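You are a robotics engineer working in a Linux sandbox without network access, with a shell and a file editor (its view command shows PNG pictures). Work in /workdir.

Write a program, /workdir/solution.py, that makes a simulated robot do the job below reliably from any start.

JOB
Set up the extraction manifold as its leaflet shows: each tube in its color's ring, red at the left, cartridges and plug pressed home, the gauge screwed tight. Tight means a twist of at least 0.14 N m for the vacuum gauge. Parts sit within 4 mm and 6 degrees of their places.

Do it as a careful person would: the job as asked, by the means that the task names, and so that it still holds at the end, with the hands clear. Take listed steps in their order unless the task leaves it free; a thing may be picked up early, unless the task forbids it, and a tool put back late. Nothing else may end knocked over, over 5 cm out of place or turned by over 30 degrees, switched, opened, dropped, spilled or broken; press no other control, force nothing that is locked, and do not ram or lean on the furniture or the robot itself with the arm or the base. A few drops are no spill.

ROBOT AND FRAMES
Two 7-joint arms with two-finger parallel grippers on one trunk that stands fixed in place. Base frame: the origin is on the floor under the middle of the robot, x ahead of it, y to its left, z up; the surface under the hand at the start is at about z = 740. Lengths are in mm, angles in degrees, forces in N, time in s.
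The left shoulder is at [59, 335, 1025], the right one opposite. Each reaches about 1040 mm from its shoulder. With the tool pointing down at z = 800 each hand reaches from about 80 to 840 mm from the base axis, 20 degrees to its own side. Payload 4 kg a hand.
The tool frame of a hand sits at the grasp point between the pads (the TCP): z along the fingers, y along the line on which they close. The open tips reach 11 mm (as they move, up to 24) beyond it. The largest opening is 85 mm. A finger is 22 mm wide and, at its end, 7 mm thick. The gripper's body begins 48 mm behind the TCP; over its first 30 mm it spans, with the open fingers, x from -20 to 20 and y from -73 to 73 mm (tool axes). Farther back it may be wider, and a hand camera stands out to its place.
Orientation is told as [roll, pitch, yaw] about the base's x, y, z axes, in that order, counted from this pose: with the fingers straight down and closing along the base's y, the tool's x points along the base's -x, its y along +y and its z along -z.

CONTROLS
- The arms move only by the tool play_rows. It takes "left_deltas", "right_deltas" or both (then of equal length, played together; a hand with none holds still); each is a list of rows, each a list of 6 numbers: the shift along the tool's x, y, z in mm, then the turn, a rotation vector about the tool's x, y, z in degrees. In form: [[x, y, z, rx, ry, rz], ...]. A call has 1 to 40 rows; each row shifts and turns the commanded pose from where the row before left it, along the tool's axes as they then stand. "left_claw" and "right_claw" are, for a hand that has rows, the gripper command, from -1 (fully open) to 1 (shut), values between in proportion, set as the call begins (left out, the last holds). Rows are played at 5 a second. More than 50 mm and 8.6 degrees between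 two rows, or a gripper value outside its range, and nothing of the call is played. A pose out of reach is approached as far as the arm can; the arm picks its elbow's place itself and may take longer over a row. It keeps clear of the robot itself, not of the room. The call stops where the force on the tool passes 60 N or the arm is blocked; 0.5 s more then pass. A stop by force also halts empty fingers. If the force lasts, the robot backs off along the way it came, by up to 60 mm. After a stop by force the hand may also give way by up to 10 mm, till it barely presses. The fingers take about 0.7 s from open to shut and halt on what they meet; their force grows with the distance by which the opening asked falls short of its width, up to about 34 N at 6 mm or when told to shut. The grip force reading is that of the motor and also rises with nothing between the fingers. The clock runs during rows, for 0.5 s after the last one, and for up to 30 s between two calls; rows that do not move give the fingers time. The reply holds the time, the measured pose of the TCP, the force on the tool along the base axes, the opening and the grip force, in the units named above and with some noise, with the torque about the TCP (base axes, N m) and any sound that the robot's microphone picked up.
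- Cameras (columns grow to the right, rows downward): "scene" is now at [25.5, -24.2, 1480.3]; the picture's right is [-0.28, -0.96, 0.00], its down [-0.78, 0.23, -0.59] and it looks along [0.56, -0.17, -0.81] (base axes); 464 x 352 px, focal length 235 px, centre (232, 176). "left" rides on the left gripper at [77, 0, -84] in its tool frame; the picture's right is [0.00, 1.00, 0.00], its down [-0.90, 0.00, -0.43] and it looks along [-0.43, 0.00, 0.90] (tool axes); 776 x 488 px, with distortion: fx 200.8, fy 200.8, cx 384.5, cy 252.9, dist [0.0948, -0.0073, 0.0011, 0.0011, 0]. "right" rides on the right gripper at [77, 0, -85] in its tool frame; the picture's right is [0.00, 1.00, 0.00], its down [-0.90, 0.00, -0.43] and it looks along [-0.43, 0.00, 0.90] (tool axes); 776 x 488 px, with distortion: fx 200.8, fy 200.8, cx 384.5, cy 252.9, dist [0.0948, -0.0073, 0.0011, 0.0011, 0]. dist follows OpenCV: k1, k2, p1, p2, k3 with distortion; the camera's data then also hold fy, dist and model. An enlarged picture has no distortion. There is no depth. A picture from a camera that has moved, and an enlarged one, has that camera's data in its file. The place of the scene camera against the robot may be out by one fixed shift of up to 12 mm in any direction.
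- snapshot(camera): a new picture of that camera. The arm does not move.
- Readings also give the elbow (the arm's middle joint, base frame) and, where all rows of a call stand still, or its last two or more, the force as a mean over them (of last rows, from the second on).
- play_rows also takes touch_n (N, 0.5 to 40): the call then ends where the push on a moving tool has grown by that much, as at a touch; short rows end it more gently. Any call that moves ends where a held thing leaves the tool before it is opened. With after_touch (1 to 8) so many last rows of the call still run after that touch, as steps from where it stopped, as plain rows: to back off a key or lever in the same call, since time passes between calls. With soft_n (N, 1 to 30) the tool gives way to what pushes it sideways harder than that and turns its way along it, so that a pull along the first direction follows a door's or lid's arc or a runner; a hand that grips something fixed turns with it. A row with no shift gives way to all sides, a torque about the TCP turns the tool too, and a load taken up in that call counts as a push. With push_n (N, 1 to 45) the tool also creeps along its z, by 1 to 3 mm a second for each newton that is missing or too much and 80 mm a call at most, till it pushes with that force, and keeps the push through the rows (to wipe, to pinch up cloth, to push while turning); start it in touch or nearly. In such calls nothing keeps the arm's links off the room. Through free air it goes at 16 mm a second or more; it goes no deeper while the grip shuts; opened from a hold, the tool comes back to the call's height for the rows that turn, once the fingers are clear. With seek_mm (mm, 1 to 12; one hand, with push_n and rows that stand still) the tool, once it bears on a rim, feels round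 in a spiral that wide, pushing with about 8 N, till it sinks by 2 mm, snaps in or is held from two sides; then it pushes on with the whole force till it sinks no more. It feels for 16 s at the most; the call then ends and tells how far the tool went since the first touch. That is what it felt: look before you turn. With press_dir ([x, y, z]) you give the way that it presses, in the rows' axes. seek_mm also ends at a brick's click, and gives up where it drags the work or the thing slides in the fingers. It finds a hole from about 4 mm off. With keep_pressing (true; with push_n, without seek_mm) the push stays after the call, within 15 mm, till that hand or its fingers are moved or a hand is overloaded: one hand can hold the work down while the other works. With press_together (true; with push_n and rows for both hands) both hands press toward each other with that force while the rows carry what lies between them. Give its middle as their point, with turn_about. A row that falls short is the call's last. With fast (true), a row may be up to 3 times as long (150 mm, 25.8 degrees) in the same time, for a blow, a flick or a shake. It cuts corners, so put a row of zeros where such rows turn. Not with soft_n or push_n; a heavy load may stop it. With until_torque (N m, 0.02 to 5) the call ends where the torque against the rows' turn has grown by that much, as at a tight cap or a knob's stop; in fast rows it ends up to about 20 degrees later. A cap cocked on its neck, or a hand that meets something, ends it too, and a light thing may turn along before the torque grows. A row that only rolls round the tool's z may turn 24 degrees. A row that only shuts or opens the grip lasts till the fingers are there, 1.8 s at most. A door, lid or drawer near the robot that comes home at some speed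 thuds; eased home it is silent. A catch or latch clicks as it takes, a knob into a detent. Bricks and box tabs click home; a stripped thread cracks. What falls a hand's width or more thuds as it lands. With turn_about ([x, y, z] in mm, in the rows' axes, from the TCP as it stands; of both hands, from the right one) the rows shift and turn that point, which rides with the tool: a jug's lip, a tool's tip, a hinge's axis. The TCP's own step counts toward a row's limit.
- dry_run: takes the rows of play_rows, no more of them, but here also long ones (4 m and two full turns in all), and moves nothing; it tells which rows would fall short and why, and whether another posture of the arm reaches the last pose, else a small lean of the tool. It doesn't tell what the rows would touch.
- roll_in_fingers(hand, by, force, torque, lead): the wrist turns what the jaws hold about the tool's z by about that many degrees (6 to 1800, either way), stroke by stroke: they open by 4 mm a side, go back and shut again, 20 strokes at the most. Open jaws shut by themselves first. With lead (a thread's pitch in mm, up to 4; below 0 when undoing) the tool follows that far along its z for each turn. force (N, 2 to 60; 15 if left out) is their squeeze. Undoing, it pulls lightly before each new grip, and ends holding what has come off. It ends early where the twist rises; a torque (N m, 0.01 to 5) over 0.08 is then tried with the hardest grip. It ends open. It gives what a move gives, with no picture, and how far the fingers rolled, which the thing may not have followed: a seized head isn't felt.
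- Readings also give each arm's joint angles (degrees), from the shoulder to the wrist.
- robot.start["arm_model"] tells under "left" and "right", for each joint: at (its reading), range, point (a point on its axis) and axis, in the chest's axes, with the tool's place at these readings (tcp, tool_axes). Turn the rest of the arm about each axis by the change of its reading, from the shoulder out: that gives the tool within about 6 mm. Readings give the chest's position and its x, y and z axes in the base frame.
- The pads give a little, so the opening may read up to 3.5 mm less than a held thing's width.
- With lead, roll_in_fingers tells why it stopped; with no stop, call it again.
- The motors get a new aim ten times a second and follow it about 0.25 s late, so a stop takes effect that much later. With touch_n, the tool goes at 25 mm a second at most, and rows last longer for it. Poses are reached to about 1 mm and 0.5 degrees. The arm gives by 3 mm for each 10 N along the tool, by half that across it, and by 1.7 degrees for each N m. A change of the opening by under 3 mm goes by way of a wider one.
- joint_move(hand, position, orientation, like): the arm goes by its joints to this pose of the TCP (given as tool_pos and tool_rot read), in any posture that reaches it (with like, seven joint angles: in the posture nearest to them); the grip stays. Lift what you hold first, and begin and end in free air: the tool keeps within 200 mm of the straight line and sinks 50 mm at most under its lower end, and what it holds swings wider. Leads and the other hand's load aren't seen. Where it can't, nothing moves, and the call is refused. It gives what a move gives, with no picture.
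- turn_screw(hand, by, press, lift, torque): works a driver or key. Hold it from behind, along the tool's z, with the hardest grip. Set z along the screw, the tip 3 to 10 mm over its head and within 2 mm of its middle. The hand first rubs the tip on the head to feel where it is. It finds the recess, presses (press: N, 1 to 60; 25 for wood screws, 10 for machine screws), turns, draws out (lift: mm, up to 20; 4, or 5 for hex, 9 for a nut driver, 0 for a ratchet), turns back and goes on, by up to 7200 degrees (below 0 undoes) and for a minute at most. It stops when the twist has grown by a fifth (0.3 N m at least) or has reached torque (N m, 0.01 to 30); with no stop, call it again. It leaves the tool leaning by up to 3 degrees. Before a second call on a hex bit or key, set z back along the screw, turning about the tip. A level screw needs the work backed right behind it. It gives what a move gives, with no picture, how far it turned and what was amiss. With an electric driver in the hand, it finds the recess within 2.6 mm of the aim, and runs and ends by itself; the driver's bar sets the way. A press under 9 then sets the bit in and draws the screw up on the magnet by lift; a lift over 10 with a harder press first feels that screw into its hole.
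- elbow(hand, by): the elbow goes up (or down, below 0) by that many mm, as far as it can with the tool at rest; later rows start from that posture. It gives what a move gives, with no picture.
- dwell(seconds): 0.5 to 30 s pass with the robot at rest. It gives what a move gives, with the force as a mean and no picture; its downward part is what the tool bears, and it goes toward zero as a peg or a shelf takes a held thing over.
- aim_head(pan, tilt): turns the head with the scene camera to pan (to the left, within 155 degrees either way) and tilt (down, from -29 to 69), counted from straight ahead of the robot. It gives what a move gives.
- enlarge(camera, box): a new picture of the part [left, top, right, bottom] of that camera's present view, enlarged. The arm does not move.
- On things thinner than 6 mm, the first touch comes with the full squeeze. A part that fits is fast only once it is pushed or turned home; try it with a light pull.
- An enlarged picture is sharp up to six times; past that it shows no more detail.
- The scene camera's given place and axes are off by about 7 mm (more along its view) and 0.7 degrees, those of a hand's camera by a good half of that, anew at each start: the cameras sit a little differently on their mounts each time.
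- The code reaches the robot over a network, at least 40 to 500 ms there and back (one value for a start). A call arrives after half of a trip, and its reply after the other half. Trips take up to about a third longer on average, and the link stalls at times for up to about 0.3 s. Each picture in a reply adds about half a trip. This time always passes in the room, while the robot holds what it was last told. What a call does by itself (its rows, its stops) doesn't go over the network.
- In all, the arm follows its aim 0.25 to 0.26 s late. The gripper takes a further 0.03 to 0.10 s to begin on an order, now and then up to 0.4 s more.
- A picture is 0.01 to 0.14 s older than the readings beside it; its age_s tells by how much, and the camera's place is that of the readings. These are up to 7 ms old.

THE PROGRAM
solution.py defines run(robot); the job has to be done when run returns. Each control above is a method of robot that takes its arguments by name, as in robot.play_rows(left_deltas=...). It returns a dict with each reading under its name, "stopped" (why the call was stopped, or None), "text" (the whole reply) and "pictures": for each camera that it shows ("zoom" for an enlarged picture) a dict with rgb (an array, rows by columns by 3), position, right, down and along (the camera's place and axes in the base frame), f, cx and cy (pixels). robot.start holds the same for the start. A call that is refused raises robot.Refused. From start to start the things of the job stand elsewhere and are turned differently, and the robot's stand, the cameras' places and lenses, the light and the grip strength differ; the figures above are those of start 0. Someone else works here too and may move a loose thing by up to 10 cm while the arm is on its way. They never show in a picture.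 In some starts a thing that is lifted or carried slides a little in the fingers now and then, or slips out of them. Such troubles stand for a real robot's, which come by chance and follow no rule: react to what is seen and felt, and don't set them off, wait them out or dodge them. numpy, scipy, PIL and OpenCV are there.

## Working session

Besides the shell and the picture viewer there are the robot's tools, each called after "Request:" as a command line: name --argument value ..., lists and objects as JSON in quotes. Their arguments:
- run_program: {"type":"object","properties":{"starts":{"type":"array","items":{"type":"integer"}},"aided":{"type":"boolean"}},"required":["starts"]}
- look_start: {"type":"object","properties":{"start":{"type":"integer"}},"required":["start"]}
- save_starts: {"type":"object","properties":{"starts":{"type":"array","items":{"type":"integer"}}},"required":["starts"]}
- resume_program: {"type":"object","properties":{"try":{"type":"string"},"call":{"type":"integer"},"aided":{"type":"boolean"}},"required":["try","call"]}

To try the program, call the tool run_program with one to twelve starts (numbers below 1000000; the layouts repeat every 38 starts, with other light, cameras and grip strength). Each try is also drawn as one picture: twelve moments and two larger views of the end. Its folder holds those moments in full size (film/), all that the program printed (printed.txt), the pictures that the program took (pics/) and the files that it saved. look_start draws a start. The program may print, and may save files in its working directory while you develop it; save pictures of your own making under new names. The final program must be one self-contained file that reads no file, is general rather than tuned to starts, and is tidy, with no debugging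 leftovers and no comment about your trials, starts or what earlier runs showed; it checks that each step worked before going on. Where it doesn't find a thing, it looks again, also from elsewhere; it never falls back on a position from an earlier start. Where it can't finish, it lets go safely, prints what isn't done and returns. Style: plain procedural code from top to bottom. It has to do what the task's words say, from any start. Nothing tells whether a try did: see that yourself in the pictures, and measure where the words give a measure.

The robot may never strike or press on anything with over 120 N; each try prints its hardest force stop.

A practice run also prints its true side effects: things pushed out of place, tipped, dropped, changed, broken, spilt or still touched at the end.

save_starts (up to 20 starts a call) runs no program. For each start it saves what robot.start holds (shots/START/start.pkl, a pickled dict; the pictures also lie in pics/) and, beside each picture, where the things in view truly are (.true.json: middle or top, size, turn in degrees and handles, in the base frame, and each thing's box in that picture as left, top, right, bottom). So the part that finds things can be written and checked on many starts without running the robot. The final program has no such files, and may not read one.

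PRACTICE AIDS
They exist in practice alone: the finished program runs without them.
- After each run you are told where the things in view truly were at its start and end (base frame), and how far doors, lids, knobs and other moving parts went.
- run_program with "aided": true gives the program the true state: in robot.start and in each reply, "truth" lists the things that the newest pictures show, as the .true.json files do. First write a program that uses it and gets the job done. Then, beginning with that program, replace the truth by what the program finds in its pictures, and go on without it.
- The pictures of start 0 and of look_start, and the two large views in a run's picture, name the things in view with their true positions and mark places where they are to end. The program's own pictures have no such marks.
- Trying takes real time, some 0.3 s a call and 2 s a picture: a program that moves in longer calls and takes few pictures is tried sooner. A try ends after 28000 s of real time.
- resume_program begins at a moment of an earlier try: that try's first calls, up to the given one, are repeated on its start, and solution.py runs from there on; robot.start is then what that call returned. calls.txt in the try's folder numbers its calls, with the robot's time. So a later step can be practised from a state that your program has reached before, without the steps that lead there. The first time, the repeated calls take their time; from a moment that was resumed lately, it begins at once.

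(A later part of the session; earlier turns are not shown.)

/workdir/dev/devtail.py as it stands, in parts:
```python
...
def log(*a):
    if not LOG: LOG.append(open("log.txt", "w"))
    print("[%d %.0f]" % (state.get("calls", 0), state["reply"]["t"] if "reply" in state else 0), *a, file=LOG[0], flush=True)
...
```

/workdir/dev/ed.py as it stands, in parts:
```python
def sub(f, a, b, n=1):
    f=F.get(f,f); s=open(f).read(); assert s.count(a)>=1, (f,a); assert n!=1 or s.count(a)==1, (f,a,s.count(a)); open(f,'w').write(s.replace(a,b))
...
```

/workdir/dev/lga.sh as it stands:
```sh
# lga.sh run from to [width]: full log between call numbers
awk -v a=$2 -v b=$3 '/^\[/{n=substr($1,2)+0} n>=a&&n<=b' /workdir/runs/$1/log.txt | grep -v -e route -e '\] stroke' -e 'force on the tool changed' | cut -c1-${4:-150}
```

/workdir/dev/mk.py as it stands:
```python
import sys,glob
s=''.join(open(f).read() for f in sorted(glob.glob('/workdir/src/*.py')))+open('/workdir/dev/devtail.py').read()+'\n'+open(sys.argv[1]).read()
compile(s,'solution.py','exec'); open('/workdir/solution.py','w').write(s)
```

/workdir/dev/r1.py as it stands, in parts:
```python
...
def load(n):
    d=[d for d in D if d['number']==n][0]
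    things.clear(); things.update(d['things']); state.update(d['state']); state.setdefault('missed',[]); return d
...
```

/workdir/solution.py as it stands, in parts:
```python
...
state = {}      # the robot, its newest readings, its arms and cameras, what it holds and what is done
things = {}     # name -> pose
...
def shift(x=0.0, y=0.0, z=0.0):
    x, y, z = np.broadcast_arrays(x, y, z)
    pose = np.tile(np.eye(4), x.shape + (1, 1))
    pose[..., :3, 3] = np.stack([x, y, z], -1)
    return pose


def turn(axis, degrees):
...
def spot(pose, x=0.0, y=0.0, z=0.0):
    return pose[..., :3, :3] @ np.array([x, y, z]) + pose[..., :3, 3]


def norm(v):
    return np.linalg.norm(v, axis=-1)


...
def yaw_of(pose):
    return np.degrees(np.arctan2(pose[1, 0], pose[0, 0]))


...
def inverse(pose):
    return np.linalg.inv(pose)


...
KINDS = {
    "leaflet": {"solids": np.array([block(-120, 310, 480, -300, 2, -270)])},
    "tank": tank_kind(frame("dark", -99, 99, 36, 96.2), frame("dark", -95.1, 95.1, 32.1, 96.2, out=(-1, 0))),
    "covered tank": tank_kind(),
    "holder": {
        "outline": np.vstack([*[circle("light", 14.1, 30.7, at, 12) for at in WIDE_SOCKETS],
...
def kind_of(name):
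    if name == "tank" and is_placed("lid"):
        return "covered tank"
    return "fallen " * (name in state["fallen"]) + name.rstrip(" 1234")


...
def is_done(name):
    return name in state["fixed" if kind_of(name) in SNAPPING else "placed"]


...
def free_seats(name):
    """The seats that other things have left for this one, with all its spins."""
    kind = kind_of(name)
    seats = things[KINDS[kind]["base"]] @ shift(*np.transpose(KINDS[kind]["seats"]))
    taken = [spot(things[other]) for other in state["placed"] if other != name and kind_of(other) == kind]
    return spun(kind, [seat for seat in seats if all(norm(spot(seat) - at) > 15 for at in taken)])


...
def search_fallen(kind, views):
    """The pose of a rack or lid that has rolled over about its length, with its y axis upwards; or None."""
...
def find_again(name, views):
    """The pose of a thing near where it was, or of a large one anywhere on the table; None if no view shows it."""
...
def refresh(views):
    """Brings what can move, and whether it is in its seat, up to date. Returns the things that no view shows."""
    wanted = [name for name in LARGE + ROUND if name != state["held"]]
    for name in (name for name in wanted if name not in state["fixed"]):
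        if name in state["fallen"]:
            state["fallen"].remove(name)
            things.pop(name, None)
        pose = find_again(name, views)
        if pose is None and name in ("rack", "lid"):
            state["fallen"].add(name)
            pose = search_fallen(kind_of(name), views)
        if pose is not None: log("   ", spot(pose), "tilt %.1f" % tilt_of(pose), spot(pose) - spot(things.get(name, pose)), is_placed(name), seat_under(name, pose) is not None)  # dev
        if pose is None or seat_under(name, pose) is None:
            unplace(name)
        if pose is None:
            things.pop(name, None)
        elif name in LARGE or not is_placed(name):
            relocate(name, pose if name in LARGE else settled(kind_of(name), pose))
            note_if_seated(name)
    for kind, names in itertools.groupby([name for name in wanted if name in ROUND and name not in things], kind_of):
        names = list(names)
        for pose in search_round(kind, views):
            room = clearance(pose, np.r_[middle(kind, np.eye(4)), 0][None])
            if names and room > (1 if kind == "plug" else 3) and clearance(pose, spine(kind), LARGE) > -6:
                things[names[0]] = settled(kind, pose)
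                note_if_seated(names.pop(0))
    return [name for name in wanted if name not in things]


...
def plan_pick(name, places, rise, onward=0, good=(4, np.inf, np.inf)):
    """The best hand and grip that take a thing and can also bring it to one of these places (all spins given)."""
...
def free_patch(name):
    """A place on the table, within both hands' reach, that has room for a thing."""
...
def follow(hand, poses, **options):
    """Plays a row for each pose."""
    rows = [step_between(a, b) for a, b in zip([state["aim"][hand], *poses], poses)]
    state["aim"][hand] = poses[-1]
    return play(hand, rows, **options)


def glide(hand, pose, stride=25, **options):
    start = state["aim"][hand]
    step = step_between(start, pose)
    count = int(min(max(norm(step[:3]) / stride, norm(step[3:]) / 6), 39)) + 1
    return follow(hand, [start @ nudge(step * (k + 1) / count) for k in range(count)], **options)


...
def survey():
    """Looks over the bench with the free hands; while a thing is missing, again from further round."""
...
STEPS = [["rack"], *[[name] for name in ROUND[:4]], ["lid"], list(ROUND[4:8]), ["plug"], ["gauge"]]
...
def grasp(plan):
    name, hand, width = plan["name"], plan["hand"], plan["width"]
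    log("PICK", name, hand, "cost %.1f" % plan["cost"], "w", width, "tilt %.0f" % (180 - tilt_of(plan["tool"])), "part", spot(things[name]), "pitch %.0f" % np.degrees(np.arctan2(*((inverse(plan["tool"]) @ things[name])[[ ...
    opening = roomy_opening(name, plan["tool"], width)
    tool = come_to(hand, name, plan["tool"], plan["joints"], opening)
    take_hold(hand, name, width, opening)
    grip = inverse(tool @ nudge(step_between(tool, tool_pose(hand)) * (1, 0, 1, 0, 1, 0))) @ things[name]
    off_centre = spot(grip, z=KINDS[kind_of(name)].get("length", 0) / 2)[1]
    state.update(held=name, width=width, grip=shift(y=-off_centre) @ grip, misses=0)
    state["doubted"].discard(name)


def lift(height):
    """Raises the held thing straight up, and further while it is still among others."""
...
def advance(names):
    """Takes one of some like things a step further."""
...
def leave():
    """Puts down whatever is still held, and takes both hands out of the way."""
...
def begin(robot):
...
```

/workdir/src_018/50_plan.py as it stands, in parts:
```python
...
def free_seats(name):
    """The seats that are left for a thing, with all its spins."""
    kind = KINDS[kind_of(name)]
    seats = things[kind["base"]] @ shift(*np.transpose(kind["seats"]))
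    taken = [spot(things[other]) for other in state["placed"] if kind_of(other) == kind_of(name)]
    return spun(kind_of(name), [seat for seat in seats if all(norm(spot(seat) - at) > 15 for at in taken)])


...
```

```bash
cd /workdir; cat dev/ed.py; cat > /tmp/e1.py <<'EOF'
exec(open('/workdir/dev/ed.py').read())
sub('J','''    off_centre = spot(grip, z=KINDS[kind_of(name)].get("length", 0) / 2)[1]
    state.update(held=name, width=width, grip=shift(y=-off_centre) @ grip, misses=0)
''','''    kind = KINDS[kind_of(name)]
    off_centre = spot(grip, z=kind["plate"][1] if "plate" in kind else kind.get("length", 0) / 2)[1]
    state.update(held=name, width=width, grip=shift(y=-off_centre) @ grip, misses=0)
''')
sub('V','''        if name in state["fallen"]:
            state["fallen"].remove(name)
            things.pop(name, None)
        pose = find_again(name, views)
        if pose is None and name in ("rack", "lid"):
            state["fallen"].add(name)
            pose = search_fallen(kind_of(name), views)
''','''        if name in state["fallen"]:
            state["fallen"].remove(name)
            things.pop(name, None)
        pose = find_again(name, views)
        if pose is None and name in ("rack", "lid"):
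            pose = search_fallen("fallen " + name, views)
            state["fallen"].update([name] * (pose is not None))
''')
EOF
python /tmp/e1.py; cat > dev/x_tumble.py <<'EOF'
# fault injection: throws rack and lid till they tumble, then does the job for those two
def plain_run(robot):
    begin(robot); rng=np.random.default_rng(int(abs(robot.start['left_tool_pos'][0]*10))+1)
    survey()
    for name in ('rack','lid'):
        for k in range(2):
            try:
                if name not in things or name in state['fallen']: break
                plan=plan_pick(name,free_seats(name),KINDS[name]['rise'])
                if plan['cost']==np.inf: break
                grasp(plan); lift(45); hand=state['hand']
                patch=free_patch(name); way=(spot(patch)-spot(things[name]))*(1,1,0); way=way*min(1,90/norm(way))
                glide(hand,shift(z=70)@state['aim'][hand]); glide(hand,shift(*way)@state['aim'][hand])
                side=rng.choice([-1,1])*(62 if name=='rack' else 62)
                c=shift(*spot(things[name],z=40))@turn('z',yaw_of(things[name]))
                glide(hand,c@turn('x',side)@inverse(c)@state['aim'][hand])
                before=spot(things[name]); state['held']=None; del things[name]
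                follow(hand,[shift(z=4*j)@state['aim'][hand] for j in (1,2,3)],claw=-0.6)
                glide(hand,shift(z=100)@state['aim'][hand])
                log('DROP',name,before,way)
            except Setback as e: log('SETBACK',e)
            state['held']=None
            survey(); print(name,name in things,name in state['fallen'])
    STEPS[:]=[['rack'],['lid']]
    while state['attempt']<7:
        try:
            if state['stale']: survey()
            steps=[[name for name in names if not is_done(name)] for names in STEPS]
            if not any(steps): break
            n=len(state['placed']); advance(next(names for names in steps if names))
            if len(state['placed'])>n: state['attempt']=-1
        except Setback as e: print(e); log('SETBACK',e)
        state['attempt']+=1
    leave(); print(list(state['placed']))
EOF
cat dev/devtail.py; python dev/mk.py dev/x_tumble.py; python -c "import ast;ast.parse(open('solution.py').read())"
```

```text
def sub(f, a, b, n=1):
    f=F.get(f,f); s=open(f).read(); assert s.count(a)>=1, (f,a); assert n!=1 or s.count(a)==1, (f,a,s.count(a)); open(f,'w').write(s.replace(a,b))
def between(f, start, end, new):
    f=F.get(f,f); s=open(f).read(); i=s.index(start); j=s.index(end,i) if end else len(s); open(f,'w').write(s[:i]+new+s[j:])
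F={k:'/workdir/src/'+v for k,v in dict(H='10_head.py',M='20_models.py',V='30_vision.py',A='40_arm.py',P='50_plan.py',W='60_move.py',J='70_job.py').items()}


np.set_printoptions(suppress=True, precision=1, linewidth=220)
LOG = []
def log(*a):
    if not LOG: LOG.append(open("log.txt", "w"))
    print("[%d %.0f]" % (state.get("calls", 0), state["reply"]["t"] if "reply" in state else 0), *a, file=LOG[0], flush=True)
DUMPS = []
TRUTH = [None]
def save_dumps():
    import pickle
    pickle.dump(DUMPS, open("dumps.pkl", "wb"))
def dump(view):
    import copy
    DUMPS.append(copy.deepcopy({"number": view["number"], "hand": view["hand"], "things": things, "tool": tool_pose(view["hand"]), "opening": reading(view["hand"], "gripper_width"),
                  "joints": reading(view["hand"], "joint angles"), "truth": TRUTH[0], "fits": [],
                  "state": {k: v for k, v in state.items() if k not in ("robot", "reply", "lens")}}))
    save_dumps()
def note_fit(view, name, pose):
    [d for d in DUMPS if d["number"] == view["number"]][0]["fits"].append((name, pose.copy()))
class Spy:
    def __init__(self, robot): self.robot = robot
    def __getattr__(self, name): return getattr(self.robot, name)
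    def enlarge(self, **k):
        reply = self.robot.enlarge(**k); TRUTH[0] = reply.get("truth"); return reply
plain_run = run
def run(robot):
    import traceback
    try: plain_run(Spy(robot))
    except Exception: log(traceback.format_exc()); raise
    save_dumps()
    log("END cpu %.0f" % time.process_time(), len(state["placed"]), state["tight"])
```

```bash
cd /workdir; cat dev/mk.py; tail -5 solution.py
```

```text
import sys,glob
s=''.join(open(f).read() for f in sorted(glob.glob('/workdir/src/*.py')))+open('/workdir/dev/devtail.py').read()+'\n'+open(sys.argv[1]).read()
compile(s,'solution.py','exec'); open('/workdir/solution.py','w').write(s)
            n=len(state['placed']); advance(next(names for names in steps if names))
            if len(state['placed'])>n: state['attempt']=-1
        except Setback as e: print(e); log('SETBACK',e)
        state['attempt']+=1
    leave(); print(list(state['placed']))
```

Request:
run_program --starts '[77,80,81,87]' --aided true

```text
start 77: the program ran to its end; ended at 1250 s after 391 calls; force stops 0; side effects: none; picture: runs/031_start77/film.png
truly, at the start (base frame, mm): glass manifold tank middle [574.0, -142.0, 788.0], turned -58.0 degrees; tube rack middle [560.0, -423.0, 780.0], turned -34.0 degrees; manifold lid middle [736.0, -61.0, 767.0], turned 91.0 degrees; red collection tube middle [648.0, 155.0, 782.0], turned -90.0 degrees; yellow collection tube middle [560.0, 154.0, 782.0], turned -90.0 degrees; green collection tube middle [692.0, 155.0, 782.0], turned -90.0 degrees; blue collection tube middle [604.0, 154.0, 782.0], turned -90.0 degrees; extraction cartridge middle [375.0, 27.0, 749.0], turned -117.0 degrees; extraction cartridge middle [594.0, 27.0, 749.0],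 turned 89.0 degrees; extraction cartridge middle [650.0, 109.0, 782.0], turned -90.0 degrees; extraction cartridge middle [694.0, 109.0, 782.0], turned -90.0 degrees; vacuum gauge middle [730.0, 232.0, 758.0], turned -122.0 degrees; vent plug middle [742.0, 106.0, 765.0], turned -90.0 degrees; parts holder middle [652.0, 131.0, 756.0], turned -90.0 degrees
truly, at the end (base frame, mm): glass manifold tank middle [574.0, -142.0, 788.0], turned -58.0 degrees; tube rack middle [509.0, 17.0, 795.0], turned 164.0 degrees; manifold lid middle [613.0, 48.0, 778.0], turned 127.0 degrees; red collection tube middle [648.0, 155.0, 782.0], turned -90.0 degrees; yellow collection tube middle [560.0, 154.0, 782.0], turned -90.0 degrees; green collection tube middle [692.0, 155.0, 782.0], turned -90.0 degrees; blue collection tube middle [604.0, 154.0, 782.0], turned -90.0 degrees; extraction cartridge middle [375.0, 27.0, 749.0], turned -117.0 degrees; extraction cartridge middle [556.0, 18.0, 749.0], turned 90.0 degrees; extraction cartridge middle [651.0, 109.0, 782.0], turned -90.0 degrees; extraction cartridge middle [694.0, 109.0, 782.0], turned -90.0 degrees; vacuum gauge middle [730.0, 232.0, 758.0], turned -122.0 degrees; vent plug middle [742.0, 106.0, 765.0], turned -90.0 degrees; cover nut middle [625.0, -622.0, 847.0], turned -90.0 degrees; pump head cover middle [625.0, -680.0, 838.0], turned -90.0 degrees; rotor spider middle [619.0, -680.0, 833.0], turned -90.0 degrees
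rack True True
lid True False
lid True True
the rack is not in sight
the rack is not in sight
the rack is not in sight
the rack is not in sight
the rack is not in sight
the rack is not in sight
[]

start 80: the program ran to its end; ended at 1441 s after 475 calls; force stops 0; side effects: spe rack was dropped, not set down; spe lid was dropped, not set down; picture: runs/031_start80/film.png
truly, at the start (base frame, mm): glass manifold tank middle [539.0, -93.0, 788.0], turned -86.0 degrees; tube rack middle [405.0, -329.0, 780.0], turned -86.0 degrees; manifold lid middle [658.0, -72.0, 767.0], turned -85.0 degrees; red collection tube middle [622.0, 165.0, 782.0], turned -75.0 degrees; yellow collection tube middle [537.0, 142.0, 782.0], turned -75.0 degrees; green collection tube middle [665.0, 177.0, 782.0], turned -75.0 degrees; blue collection tube middle [580.0, 153.0, 782.0], turned -75.0 degrees; extraction cartridge middle [403.0, -6.0, 749.0], turned -138.0 degrees; extraction cartridge middle [594.0, 109.0, 782.0], turned -75.0 degrees; extraction cartridge middle [636.0, 121.0, 782.0], turned -75.0 degrees; extraction cartridge middle [679.0, 133.0, 782.0], turned -75.0 degrees; vacuum gauge middle [713.0, 190.0, 770.0], turned -75.0 degrees; vent plug middle [737.0, 118.0, 755.0], turned -174.0 degrees; parts holder middle [632.0, 143.0, 756.0], turned -75.0 degrees; manifold leaflet middle [830.0, -161.0, 873.0], turned -91.0 degrees
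truly, at the end (base frame, mm): glass manifold tank middle [539.0, -93.0, 788.0], turned -86.0 degrees; tube rack middle [373.0, 349.0, 763.0], turned -9.0 degrees; manifold lid middle [556.0, 68.0, 846.0], turned -82.0 degrees; red collection tube middle [622.0, 165.0, 782.0], turned -75.0 degrees; yellow collection tube middle [538.0, 142.0, 783.0], turned -75.0 degrees; green collection tube middle [665.0, 177.0, 782.0], turned -75.0 degrees; blue collection tube middle [577.0, 154.0, 783.0], turned -82.0 degrees; extraction cartridge middle [403.0, -6.0, 749.0], turned -138.0 degrees; extraction cartridge middle [588.0, 110.0, 782.0], turned -83.0 degrees; extraction cartridge middle [637.0, 121.0, 782.0], turned -74.0 degrees; extraction cartridge middle [679.0, 133.0, 782.0], turned -75.0 degrees; vacuum gauge middle [713.0, 190.0, 770.0], turned -75.0 degrees; vent plug middle [737.0, 118.0, 755.0], turned -174.0 degrees; cover nut middle [575.0, -622.0, 847.0], turned -90.0 degrees; pump head cover middle [575.0, -680.0, 838.0], turned -90.0 degrees; rotor spider middle [569.0, -680.0, 833.0], turned -90.0 degrees
rack True False
rack True True
lid True False
lid False False
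the arm was held up on its way
the arm was held up on its way
[]

start 81: the program ran to its end; ended at 1125 s after 364 calls; force stops 0; side effects: spe lid was dropped, not set down; spe rack was dropped, not set down; picture: runs/031_start81/film.png
truly, at the start (base frame, mm): glass manifold tank middle [518.0, -130.0, 788.0], turned 93.0 degrees; tube rack middle [513.0, -392.0, 780.0], turned 125.0 degrees; manifold lid middle [656.0, -156.0, 767.0], turned -76.0 degrees; red collection tube middle [605.0, 148.0, 782.0], turned -90.0 degrees; yellow collection tube middle [517.0, 148.0, 782.0], turned -90.0 degrees; green collection tube middle [649.0, 148.0, 782.0], turned -90.0 degrees; blue collection tube middle [561.0, 148.0, 782.0], turned -90.0 degrees; extraction cartridge middle [403.0, 73.0, 749.0], turned 110.0 degrees; extraction cartridge middle [563.0, 101.0, 782.0], turned -90.0 degrees; extraction cartridge middle [607.0, 102.0, 782.0], turned -90.0 degrees; extraction cartridge middle [674.0, 50.0, 749.0], turned -82.0 degrees; vacuum gauge middle [701.0, 222.0, 758.0], turned 52.0 degrees; vent plug middle [730.0, 85.0, 749.0], turned -107.0 degrees; parts holder middle [609.0, 124.0, 756.0], turned -90.0 degrees; manifold leaflet middle [852.0, -179.0, 873.0], turned -92.0 degrees
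truly, at the end (base frame, mm): glass manifold tank middle [518.0, -130.0, 788.0], turned 93.0 degrees; tube rack middle [521.0, -156.0, 794.0], turned 94.0 degrees; manifold lid middle [520.0, -156.0, 844.0], turned 94.0 degrees; red collection tube middle [605.0, 148.0, 782.0], turned -90.0 degrees; yellow collection tube middle [518.0, 147.0, 782.0], turned -84.0 degrees; green collection tube middle [649.0, 148.0, 782.0], turned -90.0 degrees; blue collection tube middle [561.0, 148.0, 782.0], turned -90.0 degrees; extraction cartridge middle [399.0, 93.0, 749.0], turned -47.0 degrees; extraction cartridge middle [563.0, 99.0, 782.0], turned -83.0 degrees; extraction cartridge middle [607.0, 102.0, 782.0], turned -90.0 degrees; extraction cartridge middle [674.0, 50.0, 749.0], turned -82.0 degrees; vacuum gauge middle [701.0, 222.0, 758.0], turned 52.0 degrees; vent plug middle [730.0, 85.0, 749.0], turned -107.0 degrees; cover nut middle [575.0, -622.0, 847.0], turned -90.0 degrees; pump head cover middle [575.0, -680.0, 838.0], turned -90.0 degrees; rotor spider middle [569.0, -680.0, 833.0], turned -90.0 degrees
rack True False
rack True True
lid True True
the arm was held up on its way
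['rack', 'lid']

start 87: the program ran to its end; ended at 1276 s after 421 calls; force stops 0; side effects: none; picture: runs/031_start87/film.png
truly, at the start (base frame, mm): glass manifold tank middle [526.0, -124.0, 788.0], turned -91.0 degrees; tube rack middle [501.0, -351.0, 780.0], turned -34.0 degrees; manifold lid middle [673.0, -173.0, 767.0], turned -81.0 degrees; red collection tube middle [605.0, 98.0, 782.0], turned -90.0 degrees; yellow collection tube middle [517.0, 98.0, 782.0], turned -90.0 degrees; green collection tube middle [649.0, 98.0, 782.0], turned -90.0 degrees; blue collection tube middle [561.0, 98.0, 782.0], turned -90.0 degrees; extraction cartridge middle [377.0, -81.0, 749.0], turned 148.0 degrees; extraction cartridge middle [563.0, 51.0, 782.0], turned -90.0 degrees; extraction cartridge middle [643.0, -12.0, 749.0], turned 74.0 degrees; extraction cartridge middle [651.0, 52.0, 782.0], turned -90.0 degrees; vacuum gauge middle [669.0, 164.0, 758.0], turned -116.0 degrees; vent plug middle [725.0, 16.0, 748.0], turned 18.0 degrees; parts holder middle [609.0, 74.0, 756.0], turned -90.0 degrees
truly, at the end (base frame, mm): glass manifold tank middle [526.0, -124.0, 788.0], turned -91.0 degrees; tube rack middle [527.0, -97.0, 794.0], turned -91.0 degrees; manifold lid middle [676.0, -87.0, 767.0], turned -61.0 degrees; red collection tube middle [605.0, 98.0, 782.0], turned -90.0 degrees; yellow collection tube middle [517.0, 98.0, 782.0], turned -90.0 degrees; green collection tube middle [649.0, 98.0, 782.0], turned -90.0 degrees; blue collection tube middle [561.0, 98.0, 782.0], turned -90.0 degrees; extraction cartridge middle [377.0, -81.0, 749.0], turned 148.0 degrees; extraction cartridge middle [563.0,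 51.0, 782.0], turned -90.0 degrees; extraction cartridge middle [641.0, 11.0, 749.0], turned 89.0 degrees; extraction cartridge middle [651.0, 52.0, 782.0], turned -90.0 degrees; vacuum gauge middle [669.0, 164.0, 758.0], turned -116.0 degrees; vent plug middle [725.0, 16.0, 748.0], turned 18.0 degrees; cover nut middle [575.0, -672.0, 847.0], turned -90.0 degrees; pump head cover middle [575.0, -730.0, 838.0], turned -90.0 degrees; blue t-shirt middle [468.0, 607.0, 784.0], its own corners (two of the hem, then the upper outer ends) [[562.0, 616.0, 744.0], [458.0, 588.0, 742.0], [549.0, 736.0, 752.0], [537.0, 547.0, 741.0]], the middle of its top edge [357.0, 640.0, 744.0], 12% lying open
rack True True
lid False False
the lid is not in sight
the lid is not in sight
the lid is not in sight
the lid is not in sight
the lid is not in sight
the lid is not in sight
the lid is not in sight
['rack']
```

```bash
cd /workdir; for s in 77 80 81 87; do echo == $s; grep -E "DROP|SETBACK|search fallen|PICK|put cost|held |lowered|grip |refresh (rack|lid)|track (rack|lid)|\! " runs/031_start$s/log.txt | grep -v "force on the tool changed" | cut -c1-170 | awk 'NR<=48' ; done
```

```text
== 77
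[18 45] refresh rack [[1.05, 3.56], [1.05, 3.56]]
[18 45] refresh lid [[1.02, 7.0], [1.02, 7.0]]
[18 45] PICK rack right cost 2.7 w 24.0 tilt 0 part [ 559.6 -423.4  740.1] pitch 0
[23 77] track rack [[1.05, 0.98]] [0.3 0.4 0. ] 23
[26 84] grip 24.1 39.4 [ 0.1 -0.5  0.6]
[32 95] DROP rack [ 518.5 -367.5  876.4] [-22.3  87.2  -0. ]
[50 146] refresh rack []
[50 146] search fallen rack [(0.83, [496.0, -370.0, 768.0], 97), (0.56, [503.0, -377.0, 768.0], 97), (0.54, [480.0, -353.0, 768.0], 97), (0.53, [473.0, -345.0, 768.0], 97
[50 146] refresh lid [[1.04, 6.38], [1.05, 6.38]]
[50 146] PICK lid right cost 1.9 w 26.0 tilt 16 part [735.4 -60.8 739.9] pitch -16
[55 158] track lid [[1.0, 0.87]] [ 0.7 -0.4  0. ] 55
[58 165] grip 25.9 40.4 [-0.1  0.2  0.2]
[64 177] DROP lid [702.5  -6.6 876.3] [-71.   55.3  -0. ]
[82 228] refresh rack []
[82 228] search fallen rack [(0.83, [497.0, -370.0, 767.0], 98), (0.55, [485.0, -358.0, 768.0], 97), (0.55, [509.0, -383.0, 768.0], 97), (0.51, [478.0, -350.0, 768.0], 97
[82 228] refresh lid [[0.96, 7.36]]
[102 285] refresh rack []
[102 285] search fallen rack [(0.93, [497.0, -369.0, 768.0], 98), (0.64, [483.0, -355.0, 768.0], 97), (0.62, [509.0, -383.0, 768.0], 97), (0.59, [472.0, -343.0, 768.0], 9
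[102 285] refresh lid [[0.98, 11.62], [0.99, 11.62]]
[102 285] PICK lid right cost 1.5 w 26.0 tilt 8 part [623.9 -36.1 740.1] pitch -8
[107 306] track lid [[1.01, 0.85]] [ 0.5 -1.   0. ] 107
[110 312] grip 25.8 39.5 [-1.1  0.1  0.9]
[117 324] DROP lid [555.1  26.1 905.2] [-62.   65.3  -0. ]
[134 369] refresh rack []
[134 369] search fallen rack [(0.84, [497.0, -369.0, 768.0], 97), (0.55, [509.0, -383.0, 768.0], 97), (0.53, [481.0, -353.0, 768.0], 97), (0.47, [464.0, -335.0, 768.0], 9
[134 369] refresh lid [[0.17, 6.71]]
[134 369] search fallen lid [(0.95, [613.0, 55.0, 757.0], 12), (0.95, [613.0, 55.0, 757.0], 12), (0.79, [614.0, 56.0, 757.0], 12), (0.64, [506.0, -349.0, 781.0], 96)]
[134 369] PICK rack right cost 31.5 w 6 tilt 7 part [ 496.6 -369.5  767.7] pitch 120
[139 398] track rack [[1.06, 0.72]] [0.  0.2 0. ] 139
[142 404] grip 5.9 39.6 [ 0.2 -0.6  1.2]
[143 407] put cost inf
[143 407] put cost 30.6
[149 427] held held fallen rack [[0.53, 1.0], [0.41, 1.0]] [13  4  5  1 11 11 12  5  8  6] 0 [ 0.2  0.   0.7 -0.8 -1.1  0.2] 148
[152 436] lowered -0.9 off [0.2 0.4] [-0.7  0.1  0.3] True
[175 493] refresh rack [[0.22, 5.53]]
[175 493] search fallen rack [(0.3, [309.0, 303.0, 819.0], 137), (0.18, [627.0, 93.0, 769.0], 98)]
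[175 493] refresh lid []
[175 493] search fallen lid [(0.55, [606.0, 39.0, 800.0], 152), (0.34, [608.0, -89.0, 775.0], 94), (0.32, [621.0, 59.0, 761.0], 36), (0.32, [613.0, 68.0, 753.0], 23)]
[195 555] refresh rack [[0.2, 9.55]]
[195 555] search fallen rack []
[195 555] refresh lid []
[195 555] search fallen lid [(0.49, [788.0, -67.0, 771.0], 67), (0.43, [609.0, 68.0, 761.0], 26), (0.35, [606.0, 43.0, 792.0], 147), (0.29, [624.0, 61.0, 761.0], 42)]
[195 555] SETBACK the rack is not in sight
[214 630] refresh rack [[0.22, 5.59]]
[214 630] search fallen rack [(0.21, [554.0, -27.0, 767.0], 96), (0.2, [635.0, 63.0, 765.0], 98), (0.17, [466.0, 10.0, 768.0], 95)]
[214 630] refresh lid []
[214 630] search fallen lid [(0.69, [607.0, 39.0, 801.0], 153), (0.42, [834.0, -100.0, 789.0], 110), (0.36, [484.0, 21.0, 758.0], 29), (0.36, [607.0, -88.0, 775.0], 94)]
[234 690] refresh rack [[0.21, 9.6]]
== 80
[18 46] refresh rack [[1.04, 3.82], [1.04, 3.81]]
[18 46] refresh lid [[1.08, 7.73], [1.08, 7.73]]
[18 46] PICK rack right cost 2.9 w 24.0 tilt 0 part [ 405.  -329.8  739.9] pitch -0
[23 82] track rack [[1.02, 0.98]] [ 0.3  0.1 -0. ] 23
[26 88] grip 24.0 42.5 [-0.5 -0.2  0.3]
[32 99] DROP rack [ 426.8 -238.8  855. ] [-0.8 90.  -0. ]
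[49 142] refresh rack [[1.01, 4.8]]
[49 142] refresh lid [[1.06, 7.68], [1.06, 7.68]]
[49 142] PICK rack right cost 2.7 w 24.0 tilt 0 part [ 452.7 -259.7  739.9] pitch 0
[54 152] track rack [[1.01, 1.0]] [ 0.   0.5 -0. ] 54
[57 159] grip 23.8 42.3 [-0.6  0.1  0.1]
[63 168] DROP rack [ 410.6 -174.6  862.7] [-9.4 89.5 -0. ]
[81 219] refresh rack []
[81 219] search fallen rack [(0.96, [387.0, -168.0, 767.0], 98), (0.62, [393.0, -178.0, 767.0], 97), (0.59, [403.0, -198.0, 767.0], 97), (0.54, [377.0, -148.0, 767.0], 97
[81 219] refresh lid [[1.07, 7.78], [1.07, 7.78]]
[81 219] PICK lid right cost 0.7 w 26.0 tilt 0 part [658.4 -72.7 739.8] pitch 0
[86 236] track lid [[1.02, 0.85]] [ 0.  -0.5  0.1] 86
[89 243] grip 26.0 43.0 [-0.4  0.4 -0.4]
[94 253]   ! ['heard: thud'] 
[95 254] DROP lid [636.7   0.9 875.7] [-57.3  69.4  -0. ]
[114 309] refresh rack []
[114 309] search fallen rack [(0.98, [387.0, -168.0, 767.0], 98), (0.63, [396.0, -184.0, 768.0], 97), (0.62, [403.0, -198.0, 768.0], 97), (0.62, [383.0, -159.0, 767.0], 9
[114 309] refresh lid [[1.05, 7.03]]
[114 309] PICK lid right cost 2.8 w 26.0 tilt 0 part [628.9  -8.  740. ] pitch 0
[119 325] track lid [[1.02, 0.83]] [-0.2 -0.5  0. ] 119
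[122 331] grip 25.9 42.5 [ 0.1 -0.6  0.1]
[128 341] DROP lid [557.6  56.3 854.4] [-60.8  66.4  -0. ]
[145 386] refresh rack []
[145 386] search fallen rack [(0.96, [387.0, -168.0, 767.0], 98), (0.63, [395.0, -184.0, 767.0], 97), (0.61, [403.0, -199.0, 767.0], 97), (0.56, [376.0, -146.0, 767.0], 9
[145 386] refresh lid [[0.12, 5.66]]
[145 386] search fallen lid [(0.55, [413.0, -164.0, 779.0], 91), (0.53, [364.0, -171.0, 779.0], 90), (0.43, [352.0, -176.0, 763.0], 63), (0.43, [363.0, -166.0, 757.0], 38
[164 454] refresh rack []
[164 454] search fallen rack [(1.0, [387.0, -168.0, 767.0], 98), (0.68, [403.0, -199.0, 767.0], 97), (0.67, [396.0, -184.0, 768.0], 97), (0.62, [377.0, -147.0, 768.0], 97
[164 454] refresh lid [[0.09, 9.48]]
[164 454] search fallen lid [(0.54, [364.0, -171.0, 779.0], 90), (0.53, [404.0, -150.0, 780.0], 94), (0.51, [393.0, -180.0, 784.0], 126), (0.38, [387.0, -215.0, 778.0], 9
[164 454] PICK rack left cost 31.8 w 6 tilt 8 part [ 387.2 -167.9  766.9] pitch 169
[168 486] track rack [[1.01, 0.72]] [0.5 0.6 0. ] 168
[171 493] grip 5.6 42.1 [ 0.  -0.6 -0.1]
[172 495] put cost inf
[172 495] put cost 30.5
[176 506] SETBACK the arm was held up on its way
[187 537] refresh lid [[0.28, 1.24]]
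[187 537] search fallen lid [(0.38, [549.0, -67.0, 781.0], 93), (0.37, [551.0, -100.0, 780.0], 93), (0.36, [533.0, 86.0, 787.0], 95), (0.34, [546.0, -34.0, 780.0], 93)]
[196 565] refresh lid [[0.2, 2.01]]
[196 565] search fallen lid [(0.44, [478.0, -69.0, 781.0], 93), (0.43, [478.0, -58.0, 781.0], 94), (0.32, [561.0, -703.0, 791.0], 140)]
[196 565] put cost inf
[196 565] put cost 30.8
[199 582] SETBACK the arm was held up on its way
== 81
[18 50] refresh rack [[1.04, 3.93], [1.04, 3.93]]
[18 50] refresh lid [[1.07, 7.87], [1.08, 7.87]]
[18 50] PICK rack right cost 2.7 w 24.0 tilt 0 part [ 513.5 -391.8  739.9] pitch -0
[23 88] track rack [[1.02, 0.97]] [-0.5 -0.  -0. ] 23
[26 96] grip 24.0 36.3 [-0.7 -0.2  0.2]
[32 108] DROP rack [ 471.4 -320.3  863.2] [-15.4  88.7  -0. ]
[49 158] refresh rack [[1.08, 4.42]]
[49 158] refresh lid [[1.07, 7.85], [1.07, 7.85]]
[49 158] PICK rack right cost 2.7 w 24.0 tilt 0 part [ 482.9 -331.1  740. ] pitch -0
[54 178] track rack [[1.0, 0.98]] [-0.4  0.1 -0.1] 54
[57 186] grip 24.0 36.2 [ 0.8 -0.3  0. ]
[63 199] DROP rack [ 455.7 -273.4  875.2] [-12.6  89.1  -0. ]
[80 249] refresh rack []
[80 249] search fallen rack [(0.91, [380.0, -360.0, 767.0], 97), (0.47, [361.0, -328.0, 766.0], 97), (0.47, [401.0, -395.0, 768.0], 97), (0.46, [394.0, -381.0, 768.0], 98
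[80 249] refresh lid [[1.06, 7.86], [1.06, 7.86]]
[80 249] PICK lid right cost 0.6 w 26.0 tilt 0 part [ 656.2 -156.   740.5] pitch -0
[85 262] track lid [[1.02, 0.85]] [ 0.3 -0.  -0. ] 85
[88 270] grip 26.1 35.9 [-0.4  0.3  2.4]
[93 281]   ! ['heard: thud'] 
[94 283] DROP lid [643.3 -71.1 875.7] [-47.1  76.7  -0. ]
[112 340] refresh rack []
[112 340] search fallen rack [(0.9, [380.0, -360.0, 766.0], 97), (0.54, [385.0, -369.0, 766.0], 98), (0.47, [399.0, -394.0, 766.0], 97), (0.46, [363.0, -332.0, 766.0], 97
[112 340] refresh lid [[0.17, 6.91]]
[112 340] search fallen lid [(0.91, [747.0, -51.0, 785.0], 138), (0.68, [747.0, -69.0, 785.0], 138), (0.64, [749.0, -23.0, 785.0], 138), (0.63, [746.0, -84.0, 784.0], 138
[112 340] PICK rack right cost 31.9 w 6 tilt 30 part [ 379.8 -360.1  765.9] pitch 88
[117 362] track rack [[1.03, 0.75]] [ 1.5 -0.4  0. ] 117
[120 371] grip 6.0 35.9 [ 0.6 -0.4  1.3]
[121 374] put cost inf
[121 374] put cost 30.7
[127 390] held held fallen rack [[0.67, 1.0], [0.32, 1.0]] [13  2  5 10 10  9 16  5 -3 -1] 0 [-0.5 -0.6  0.8 -0.3 -0.5  0.1] 126
[130 401] lowered -2.1 off [ 0.6 -0.4] [0.6 0.2 0.4] True
[153 464] refresh rack []
[153 464] search fallen rack [(0.98, [421.0, 79.0, 767.0], 98), (0.53, [432.0, 86.0, 768.0], 99), (0.52, [449.0, 100.0, 768.0], 97), (0.5, [394.0, 59.0, 767.0], 97)]
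[153 464] refresh lid [[0.17, 6.8]]
[153 464] search fallen lid [(0.89, [748.0, -51.0, 785.0], 138), (0.72, [748.0, -35.0, 784.0], 138), (0.67, [747.0, -66.0, 784.0], 138), (0.62, [749.0, -21.0, 784.0], 138
[173 533] refresh rack []
[173 533] search fallen rack [(1.02, [422.0, 79.0, 767.0], 98), (0.57, [449.0, 100.0, 768.0], 97), (0.56, [431.0, 86.0, 768.0], 99), (0.56, [393.0, 58.0, 768.0], 97)]
[173 533] refresh lid [[0.14, 10.39]]
[173 533] search fallen lid [(0.88, [748.0, -52.0, 785.0], 139), (0.69, [748.0, -36.0, 784.0], 138), (0.68, [747.0, -65.0, 784.0], 138), (0.6, [749.0, -21.0, 784.0], 138)
[173 533] PICK rack right cost 32.2 w 6 tilt 8 part [421.7  79.3 767.2] pitch -99
[179 573] track rack [[1.11, 0.73]] [-0.8 -0.1  0. ] 179
[182 581] grip 5.9 35.9 [-0.2 -0.2  2.1]
[183 584] put cost inf
[183 584] put cost 31.1
[189 611] SETBACK the arm was held up on its way
[200 647] refresh lid []
[200 647] search fallen lid [(0.83, [747.0, -51.0, 785.0], 138), (0.63, [747.0, -66.0, 785.0], 138), (0.6, [746.0, -77.0, 785.0], 138), (0.58, [749.0, -23.0, 786.0], 138)
[200 647] put cost inf
== 87
[18 43] refresh rack [[1.06, 4.64], [1.06, 4.64]]
[18 43] refresh lid [[1.03, 7.85], [1.03, 7.85]]
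[18 43] PICK rack right cost 2.7 w 24.0 tilt 0 part [ 500.7 -350.4  739.9] pitch -0
[23 83] track rack [[1.04, 0.98]] [-0.6  0.6  0.1] 23
[26 89] grip 24.2 45.3 [-0.4 -0.5  0.9]
[32 100] DROP rack [ 503.6 -232.4  877.8] [-16.1  88.5  -0. ]
[49 142] refresh rack []
[49 142] search fallen rack [(0.84, [426.0, -302.0, 768.0], 98), (0.58, [441.0, -306.0, 767.0], 97), (0.53, [415.0, -300.0, 768.0], 97), (0.51, [461.0, -310.0, 767.0], 97
[49 142] refresh lid [[1.02, 7.85], [1.03, 7.85]]
[49 142] PICK lid right cost 0.6 w 26.0 tilt 0 part [ 673.7 -173.2  740.1] pitch 0
[54 158] track lid [[1.1, 0.92]] [-0.6  1.   0. ] 54
[57 164] grip 25.9 44.2 [0.  1.2 0. ]
[63 175] DROP lid [654.8 -94.  876.4] [-53.2  72.6  -0. ]
[81 221] refresh rack []
[81 221] search fallen rack [(0.87, [426.0, -303.0, 768.0], 98), (0.58, [440.0, -306.0, 768.0], 97), (0.51, [410.0, -300.0, 768.0], 97), (0.5, [461.0, -311.0, 768.0], 97)
[81 221] refresh lid []
[81 221] search fallen lid [(0.56, [411.0, -329.0, 772.0], 77), (0.5, [538.0, -95.0, 781.0], 92), (0.45, [537.0, -117.0, 781.0], 92), (0.28, [666.0, -93.0, 787.0], 152)]
[100 282] refresh rack []
[100 282] search fallen rack [(0.87, [426.0, -302.0, 768.0], 98), (0.55, [440.0, -306.0, 768.0], 97), (0.5, [408.0, -299.0, 767.0], 97), (0.48, [461.0, -311.0, 768.0], 97
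[100 282] refresh lid []
[100 282] search fallen lid [(0.58, [411.0, -329.0, 772.0], 77), (0.51, [733.0, -347.0, 771.0], 64), (0.25, [687.0, -80.0, 764.0], 52), (0.25, [657.0, -97.0, 787.0], 126)
[100 282] PICK rack right cost 31.6 w 6 tilt 8 part [ 425.7 -302.3  767.5] pitch -179
[105 310] track rack [[1.06, 0.73]] [ 0.6 -0.5  0. ] 105
[108 317] grip 6.0 44.5 [-0.1  0.6  0.2]
[109 319] put cost inf
[109 319] put cost 30.6
[116 342] held held fallen rack [[0.61, 1.0], [0.46, 1.0]] [18  5  8  7 12 15 10  5 10 -2] 0 [-0.6 -0.9 -0.4  0.1  0.7  0.3] 115
[119 351] lowered -1.5 off [ 0.2 -0. ] [0.5 0.  1.2] True
[142 405] refresh rack [[1.01, 3.72]]
[142 405] refresh lid []
[142 405] search fallen lid [(0.49, [538.0, -95.0, 781.0], 92), (0.44, [537.0, -119.0, 781.0], 92), (0.36, [683.0, -83.0, 756.0], 24), (0.32, [386.0, 141.0, 770.0], 75)]
[162 466] refresh rack [[1.02, 7.12], [1.02, 7.12]]
[162 466] refresh lid []
[162 466] search fallen lid [(0.51, [731.0, -348.0, 774.0], 64), (0.49, [385.0, 125.0, 784.0], 112), (0.49, [367.0, 137.0, 785.0], 123), (0.47, [398.0, 131.0, 785.0], 123
[162 466] PICK rack right cost 3.8 w 24.0 tilt 0 part [398.5 156.4 739.6] pitch 0
[168 501] track rack [[1.05, 0.98]] [-1.5 -0.1  0. ] 168
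[171 508] grip 24.0 45.1 [ 0.2 -0.6 -0.1]
[172 510] put cost 3.4
[178 533] held held rack [[0.98, 0.8], [0.64, 1.0]] [ 72   6   8  26  45  72  58   9   4 -16] 0 [ 0.1  0.1 -0.4  0.1 -0.1 -0.2] 177
[181 544] lowered 0.1 off [-0.3 -0.3] [-0.1 -0.4 -0.1] True
[185 548] SETBACK the lid is not in sight
[204 596] refresh rack [[0.87, 6.93], [0.87, 6.93]]
[204 596] refresh lid [[0.13, 7.08]]
[204 596] search fallen lid [(0.57, [535.0, -105.0, 759.0], 40), (0.56, [536.0, -80.0, 759.0], 40), (0.5, [732.0, -320.0, 773.0], 64), (0.5, [732.0, -343.0, 774.0], 64)]
[224 651] refresh rack [[0.92, 10.93], [0.92, 10.94]]
[224 651] refresh lid [[0.1, 11.27]]
[224 651] search fallen lid [(0.54, [734.0, -348.0, 771.0], 65), (0.52, [733.0, -325.0, 771.0], 65), (0.49, [535.0, -105.0, 760.0], 40), (0.48, [535.0, -80.0, 760.0], 39)
[224 651] SETBACK the lid is not in sightgrep: warning: stray \ before !
grep: warning: stray \ before !
grep: warning: stray \ before !
grep: warning: stray \ before !
```

```bash
cd /workdir; python - <<'EOF'
import pickle
for s in (77,80,81,87):
    D=pickle.load(open(f'runs/031_start{s}/dumps.pkl','rb')); last={}
    print('==',s)
    for d in D:
        for t in d['truth'] or []:
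            if t['name'] in('manifold lid','tube rack'):
                k=(tuple(round(c/6) for c in t['centre']),round(t['tilt']/3))
                if last.get(t['name'])!=k and d['state']['held']!=t['name'].split()[-1]:
                    print(d['number'],t['name'],t['centre'],t['tilt'],t['yaw']); last[t['name']]=k
EOF
sh dev/lga.sh 031_start80 172 177 220; sed -n 174,178p runs/031_start80/calls.txt | cut -c1-250; sh dev/lga.sh 031_start81 183 190 220;  sed -n 185,191p runs/031_start81/calls.txt | cut -c1-250
```

```text
== 77
3 tube rack [560.0, -423.0, 780.0] 0 -34.0
3 manifold lid [736.0, -61.0, 767.0] 0 91.0
35 tube rack [469.0, -396.0, 763.0] 99 -47.0
66 manifold lid [624.0, -36.0, 767.0] 0 109.0
119 manifold lid [614.0, 51.0, 778.0] 168 125.0
159 tube rack [509.0, 17.0, 795.0] 23 164.0
159 manifold lid [613.0, 48.0, 778.0] 155 127.0
== 80
3 tube rack [405.0, -329.0, 780.0] 0 -86.0
3 manifold lid [658.0, -72.0, 767.0] 0 -85.0
34 tube rack [453.0, -259.0, 780.0] 0 -81.0
65 tube rack [353.0, -185.0, 763.0] 99 -63.0
99 manifold lid [629.0, -7.0, 767.0] 0 -84.0
130 manifold lid [556.0, 68.0, 846.0] 13 -82.0
231 tube rack [425.0, 223.0, 763.0] 99 146.0
290 tube rack [390.0, 242.0, 763.0] 99 -170.0
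351 tube rack [375.0, 158.0, 763.0] 99 -22.0
414 tube rack [386.0, 212.0, 763.0] 99 -17.0
== 81
3 tube rack [513.0, -392.0, 780.0] 0 125.0
3 manifold lid [656.0, -156.0, 767.0] 0 -76.0
34 tube rack [483.0, -331.0, 780.0] 0 154.0
65 tube rack [347.0, -380.0, 763.0] 99 120.0
96 manifold lid [730.0, -51.0, 765.0] 139 -93.0
137 tube rack [397.0, 110.0, 763.0] 99 37.0
216 tube rack [415.0, 288.0, 763.0] 99 31.0
257 tube rack [454.0, 274.0, 780.0] 0 130.0
295 tube rack [521.0, -156.0, 794.0] 0 94.0
322 manifold lid [396.0, 261.0, 767.0] 0 -44.0
360 manifold lid [520.0, -156.0, 844.0] 0 94.0
== 87
3 tube rack [501.0, -351.0, 780.0] 0 -34.0
3 manifold lid [673.0, -173.0, 767.0] 0 -81.0
34 tube rack [417.0, -341.0, 763.0] 99 -12.0
66 manifold lid [676.0, -87.0, 767.0] 180 -61.0
126 tube rack [398.0, 156.0, 780.0] 0 169.0
185 tube rack [527.0, -97.0, 794.0] 0 -91.0
[172 495] put cost inf
[172 495] put cost 30.5
[176 506] SETBACK the arm was held up on its way
174 501.0 s joint_move
175 503.8 s joint_move
176 506.3 s joint_move
177 508.4 s joint_move
178 514.0 s joint_move
[183 584] put cost inf
[183 584] put cost 31.1
[184 586] REFUSED right [ 46.2  40.3 -23.9  61.2  22.5  85.3 149.2] [ 34.2  38.4 -24.5  83.6 -39.7  59.6  10.9] [ 240.7  220.7 1001.6]
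[186 596] REFUSED right [ 33.8  38.7 -24.2  83.9 -39.9  59.8  11.7] [  22.3   36.5  -25.   106.1 -101.9   33.8 -127.5] [ 400.   224.  1004.1]
[189 611] SETBACK the arm was held up on its way
185 591.3 s joint_move
186 596.1 s joint_move
187 601.9 s joint_move
188 608.3 s joint_move
189 611.3 s joint_move
190 614.0 s joint_move
191 617.7 s joint_move
```

```bash
cd /workdir; sh dev/lga.sh 031_start80 199 480 170 | grep -E "SETBACK|PICK|put cost|held |lowered|grip |REFUSED|posture|heard|track rack" | head -50; echo; sh dev/lga.sh 031_start81 189 364 170 | grep -E "SETBACK|PICK|put cost|held |lowered|grip |REFUSED|posture|heard|track (rack|lid)" | head -40
```

```text
[199 582] SETBACK the arm was held up on its way
[219 639] put cost inf
[219 639] put cost 30.8
[222 652] held held fallen rack [[0.5, 0.98]] [ 8  7 10 11  9 13 11 11  7 10] 0 [-0.4  0.1  0.6 -0.2 -0.2  0.6] 222
[225 662] lowered 0.5 off [-0.1 -0.2] [-0.1  0.6  0.4] True
[267 782] PICK rack left cost 31.5 w 6 tilt 8 part [402.6 191.  767.2] pitch 103
[272 813] track rack [[1.11, 0.74]] [-0.7 -0.  -0. ] 272
[275 820] grip 6.1 42.3 [-0.2 -0.1 -0.2]
[276 822] put cost inf
[276 822] put cost 31.1
[281 832] held held fallen rack [[0.62, 1.0]] [12  7  7  7 13 11 14 10 12  4] 0 [ 0.3 -0.6 -0.3 -0.4 -0.2  0.1] 281
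[284 843] lowered -0.6 off [-0.5  0.8] [-0.5  0.2  0.5] True
[326 968] PICK rack left cost 31.5 w 6 tilt 16 part [396.6 203.9 766.8] pitch -160
[331 1008] track rack [[1.13, 0.73]] [-0.1 -0.7 -0. ] 331
[334 1015] grip 5.9 42.3 [-0.5 -0.6  1.2]
[335 1017] put cost inf
[335 1017] put cost 30.4
[341 1032] held held fallen rack [[0.76, 0.96], [0.47, 1.0]] [22  1  4 12 14 21 11 15  2  4] 0 [-0.   0.7 -0.2  0.4  0.2  0.2] 340
[344 1041] lowered -0.5 off [1.2 0.9] [0.1 0.5 0. ] True
[350 1053]   ! ['heard: thud'] 
[388 1164] PICK rack left cost 31.6 w 6 tilt 9 part [389.9 194.8 767.4] pitch 155
[393 1198] track rack [[1.07, 0.73]] [-0.8 -0.2  0. ] 393
[396 1204] grip 6.4 41.9 [-0.6 -0.2 -0.4]
[397 1207] put cost inf
[397 1207] put cost 30.8
[404 1222] held held fallen rack [[0.71, 1.0], [0.5, 1.0]] [23  2  2  1 13 17 16  7  9  3] 0 [-0.1  0.9  0.2  0.6 -0.2  0.1] 403
[407 1231] lowered -0.4 off [-0.3 -0.6] [0.  0.7 0. ] True
[450 1349] PICK rack left cost 32.0 w 6 tilt 9 part [397.1 250.4 767.6] pitch 114
[455 1385] track rack [[1.04, 0.74]] [0.3 0.2 0. ] 455
[458 1392] grip 5.9 42.3 [0.4 0.3 0. ]
[459 1394] put cost inf
[459 1394] put cost 31.3
[466 1420] held held fallen rack [[0.72, 1.0], [0.48, 1.0]] [22  5  2  3 16 21 15 15  8 -2] 0 [-0.4 -0.4 -0.4 -0.5 -0.4  0.1] 465
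[469 1429] lowered -1.1 off [ 0.1 -0.1] [-0.4 -0.6  0.5] True
[474 1437]   ! ['heard: thud'] 

[189 611] SETBACK the arm was held up on its way
[200 647] put cost inf
[200 647] put cost 31.5
[206 667] held held fallen rack [[0.62, 1.0], [0.47, 1.0]] [18  7 16 16 15 11 14 11  3 -1] 0 [ 1.6 -0.8  3.3 -0.2 -1.  -0.3] 205
[209 679] lowered -1.1 off [0.  0.2] [-0.3 -0.2  0. ] True
[232 742] PICK rack left cost 32.4 w 6 tilt 16 part [435.7 254.9 767.6] pitch 94
[236 760] track rack [[1.19, 0.73]] [-1.  -0.4  0. ] 236
[239 768] grip 6.1 35.4 [ 0.  -0.1 -0.4]
[240 770] put cost inf
[240 770] put cost 31.3
[247 788] held held fallen rack [[0.79, 1.0], [0.55, 1.0]] [26  6  9  8 18 19 25 14  4  3] 0 [-0.4 -0.6  0.  -0.8 -0.1 -0. ] 246
[250 799] lowered -0.6 off [0.7 0. ] [0.6 0.  0.1] True
[273 868] PICK rack left cost 4.0 w 24.0 tilt 0 part [454.8 273.8 740. ] pitch 0
[278 892] track rack [[1.02, 0.97]] [-0.6  0.  -0. ] 278
[281 900] grip 23.9 35.5 [-0.5  0.6  1.3]
[282 903] put cost 3.4
[288 915] held held rack [[0.93, 0.82], [0.9, 1.0]] [111 -11  -3  11 111 111  21   4   4   3] 0 [ 0.3  0.4 -0.3  0.2 -2.4  0.4] 287
[291 928] lowered 0.6 off [0.8 0.3] [-0.5 -1.4 -1.4] True
[295 933] PICK lid left cost 31.6 w 6.3 tilt 50 part [747.3 -51.6 785.2] pitch -58
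[301 949] track lid [[0.72, 0.94]] [ 0.3 -0.3  0. ] 301
[304 957] grip 7.8 35.6 [ 0.   0.6 -0.2]
[305 959] put cost inf
[305 959] put cost 30.6
[312 983] held held fallen lid [[0.57, 0.93], [0.96, 0.91]] [22 13 15 20 29 47 14  7  2 10] 5 [-1.6  0.4 11.7  1.1 -0.4  0.4] 311
[315 996] lowered 0.6 off [0.2 0.4] [-0.8  0.  -0.3] True
[338 1061] PICK lid left cost 1.8 w 26.0 tilt 8 part [397.  260.9 740. ] pitch -8
[343 1074] track lid [[1.0, 0.85]] [-1.   0.2 -0. ] 343
[346 1082] grip 26.1 35.7 [0.2 0.1 0.5]
[347 1085] put cost 1.2
[353 1101] held held lid [[0.73, 0.94], [0.87, 0.48]] [51  3  5 10 20 51 23  1 -2 -6] 5 [-0.1 -0.1 -0.5 -0.5  0.1  0.4] 352
[356 1112] lowered 0.9 off [ 0.2 -0. ] [-0.5  1.2 -2. ] True
```

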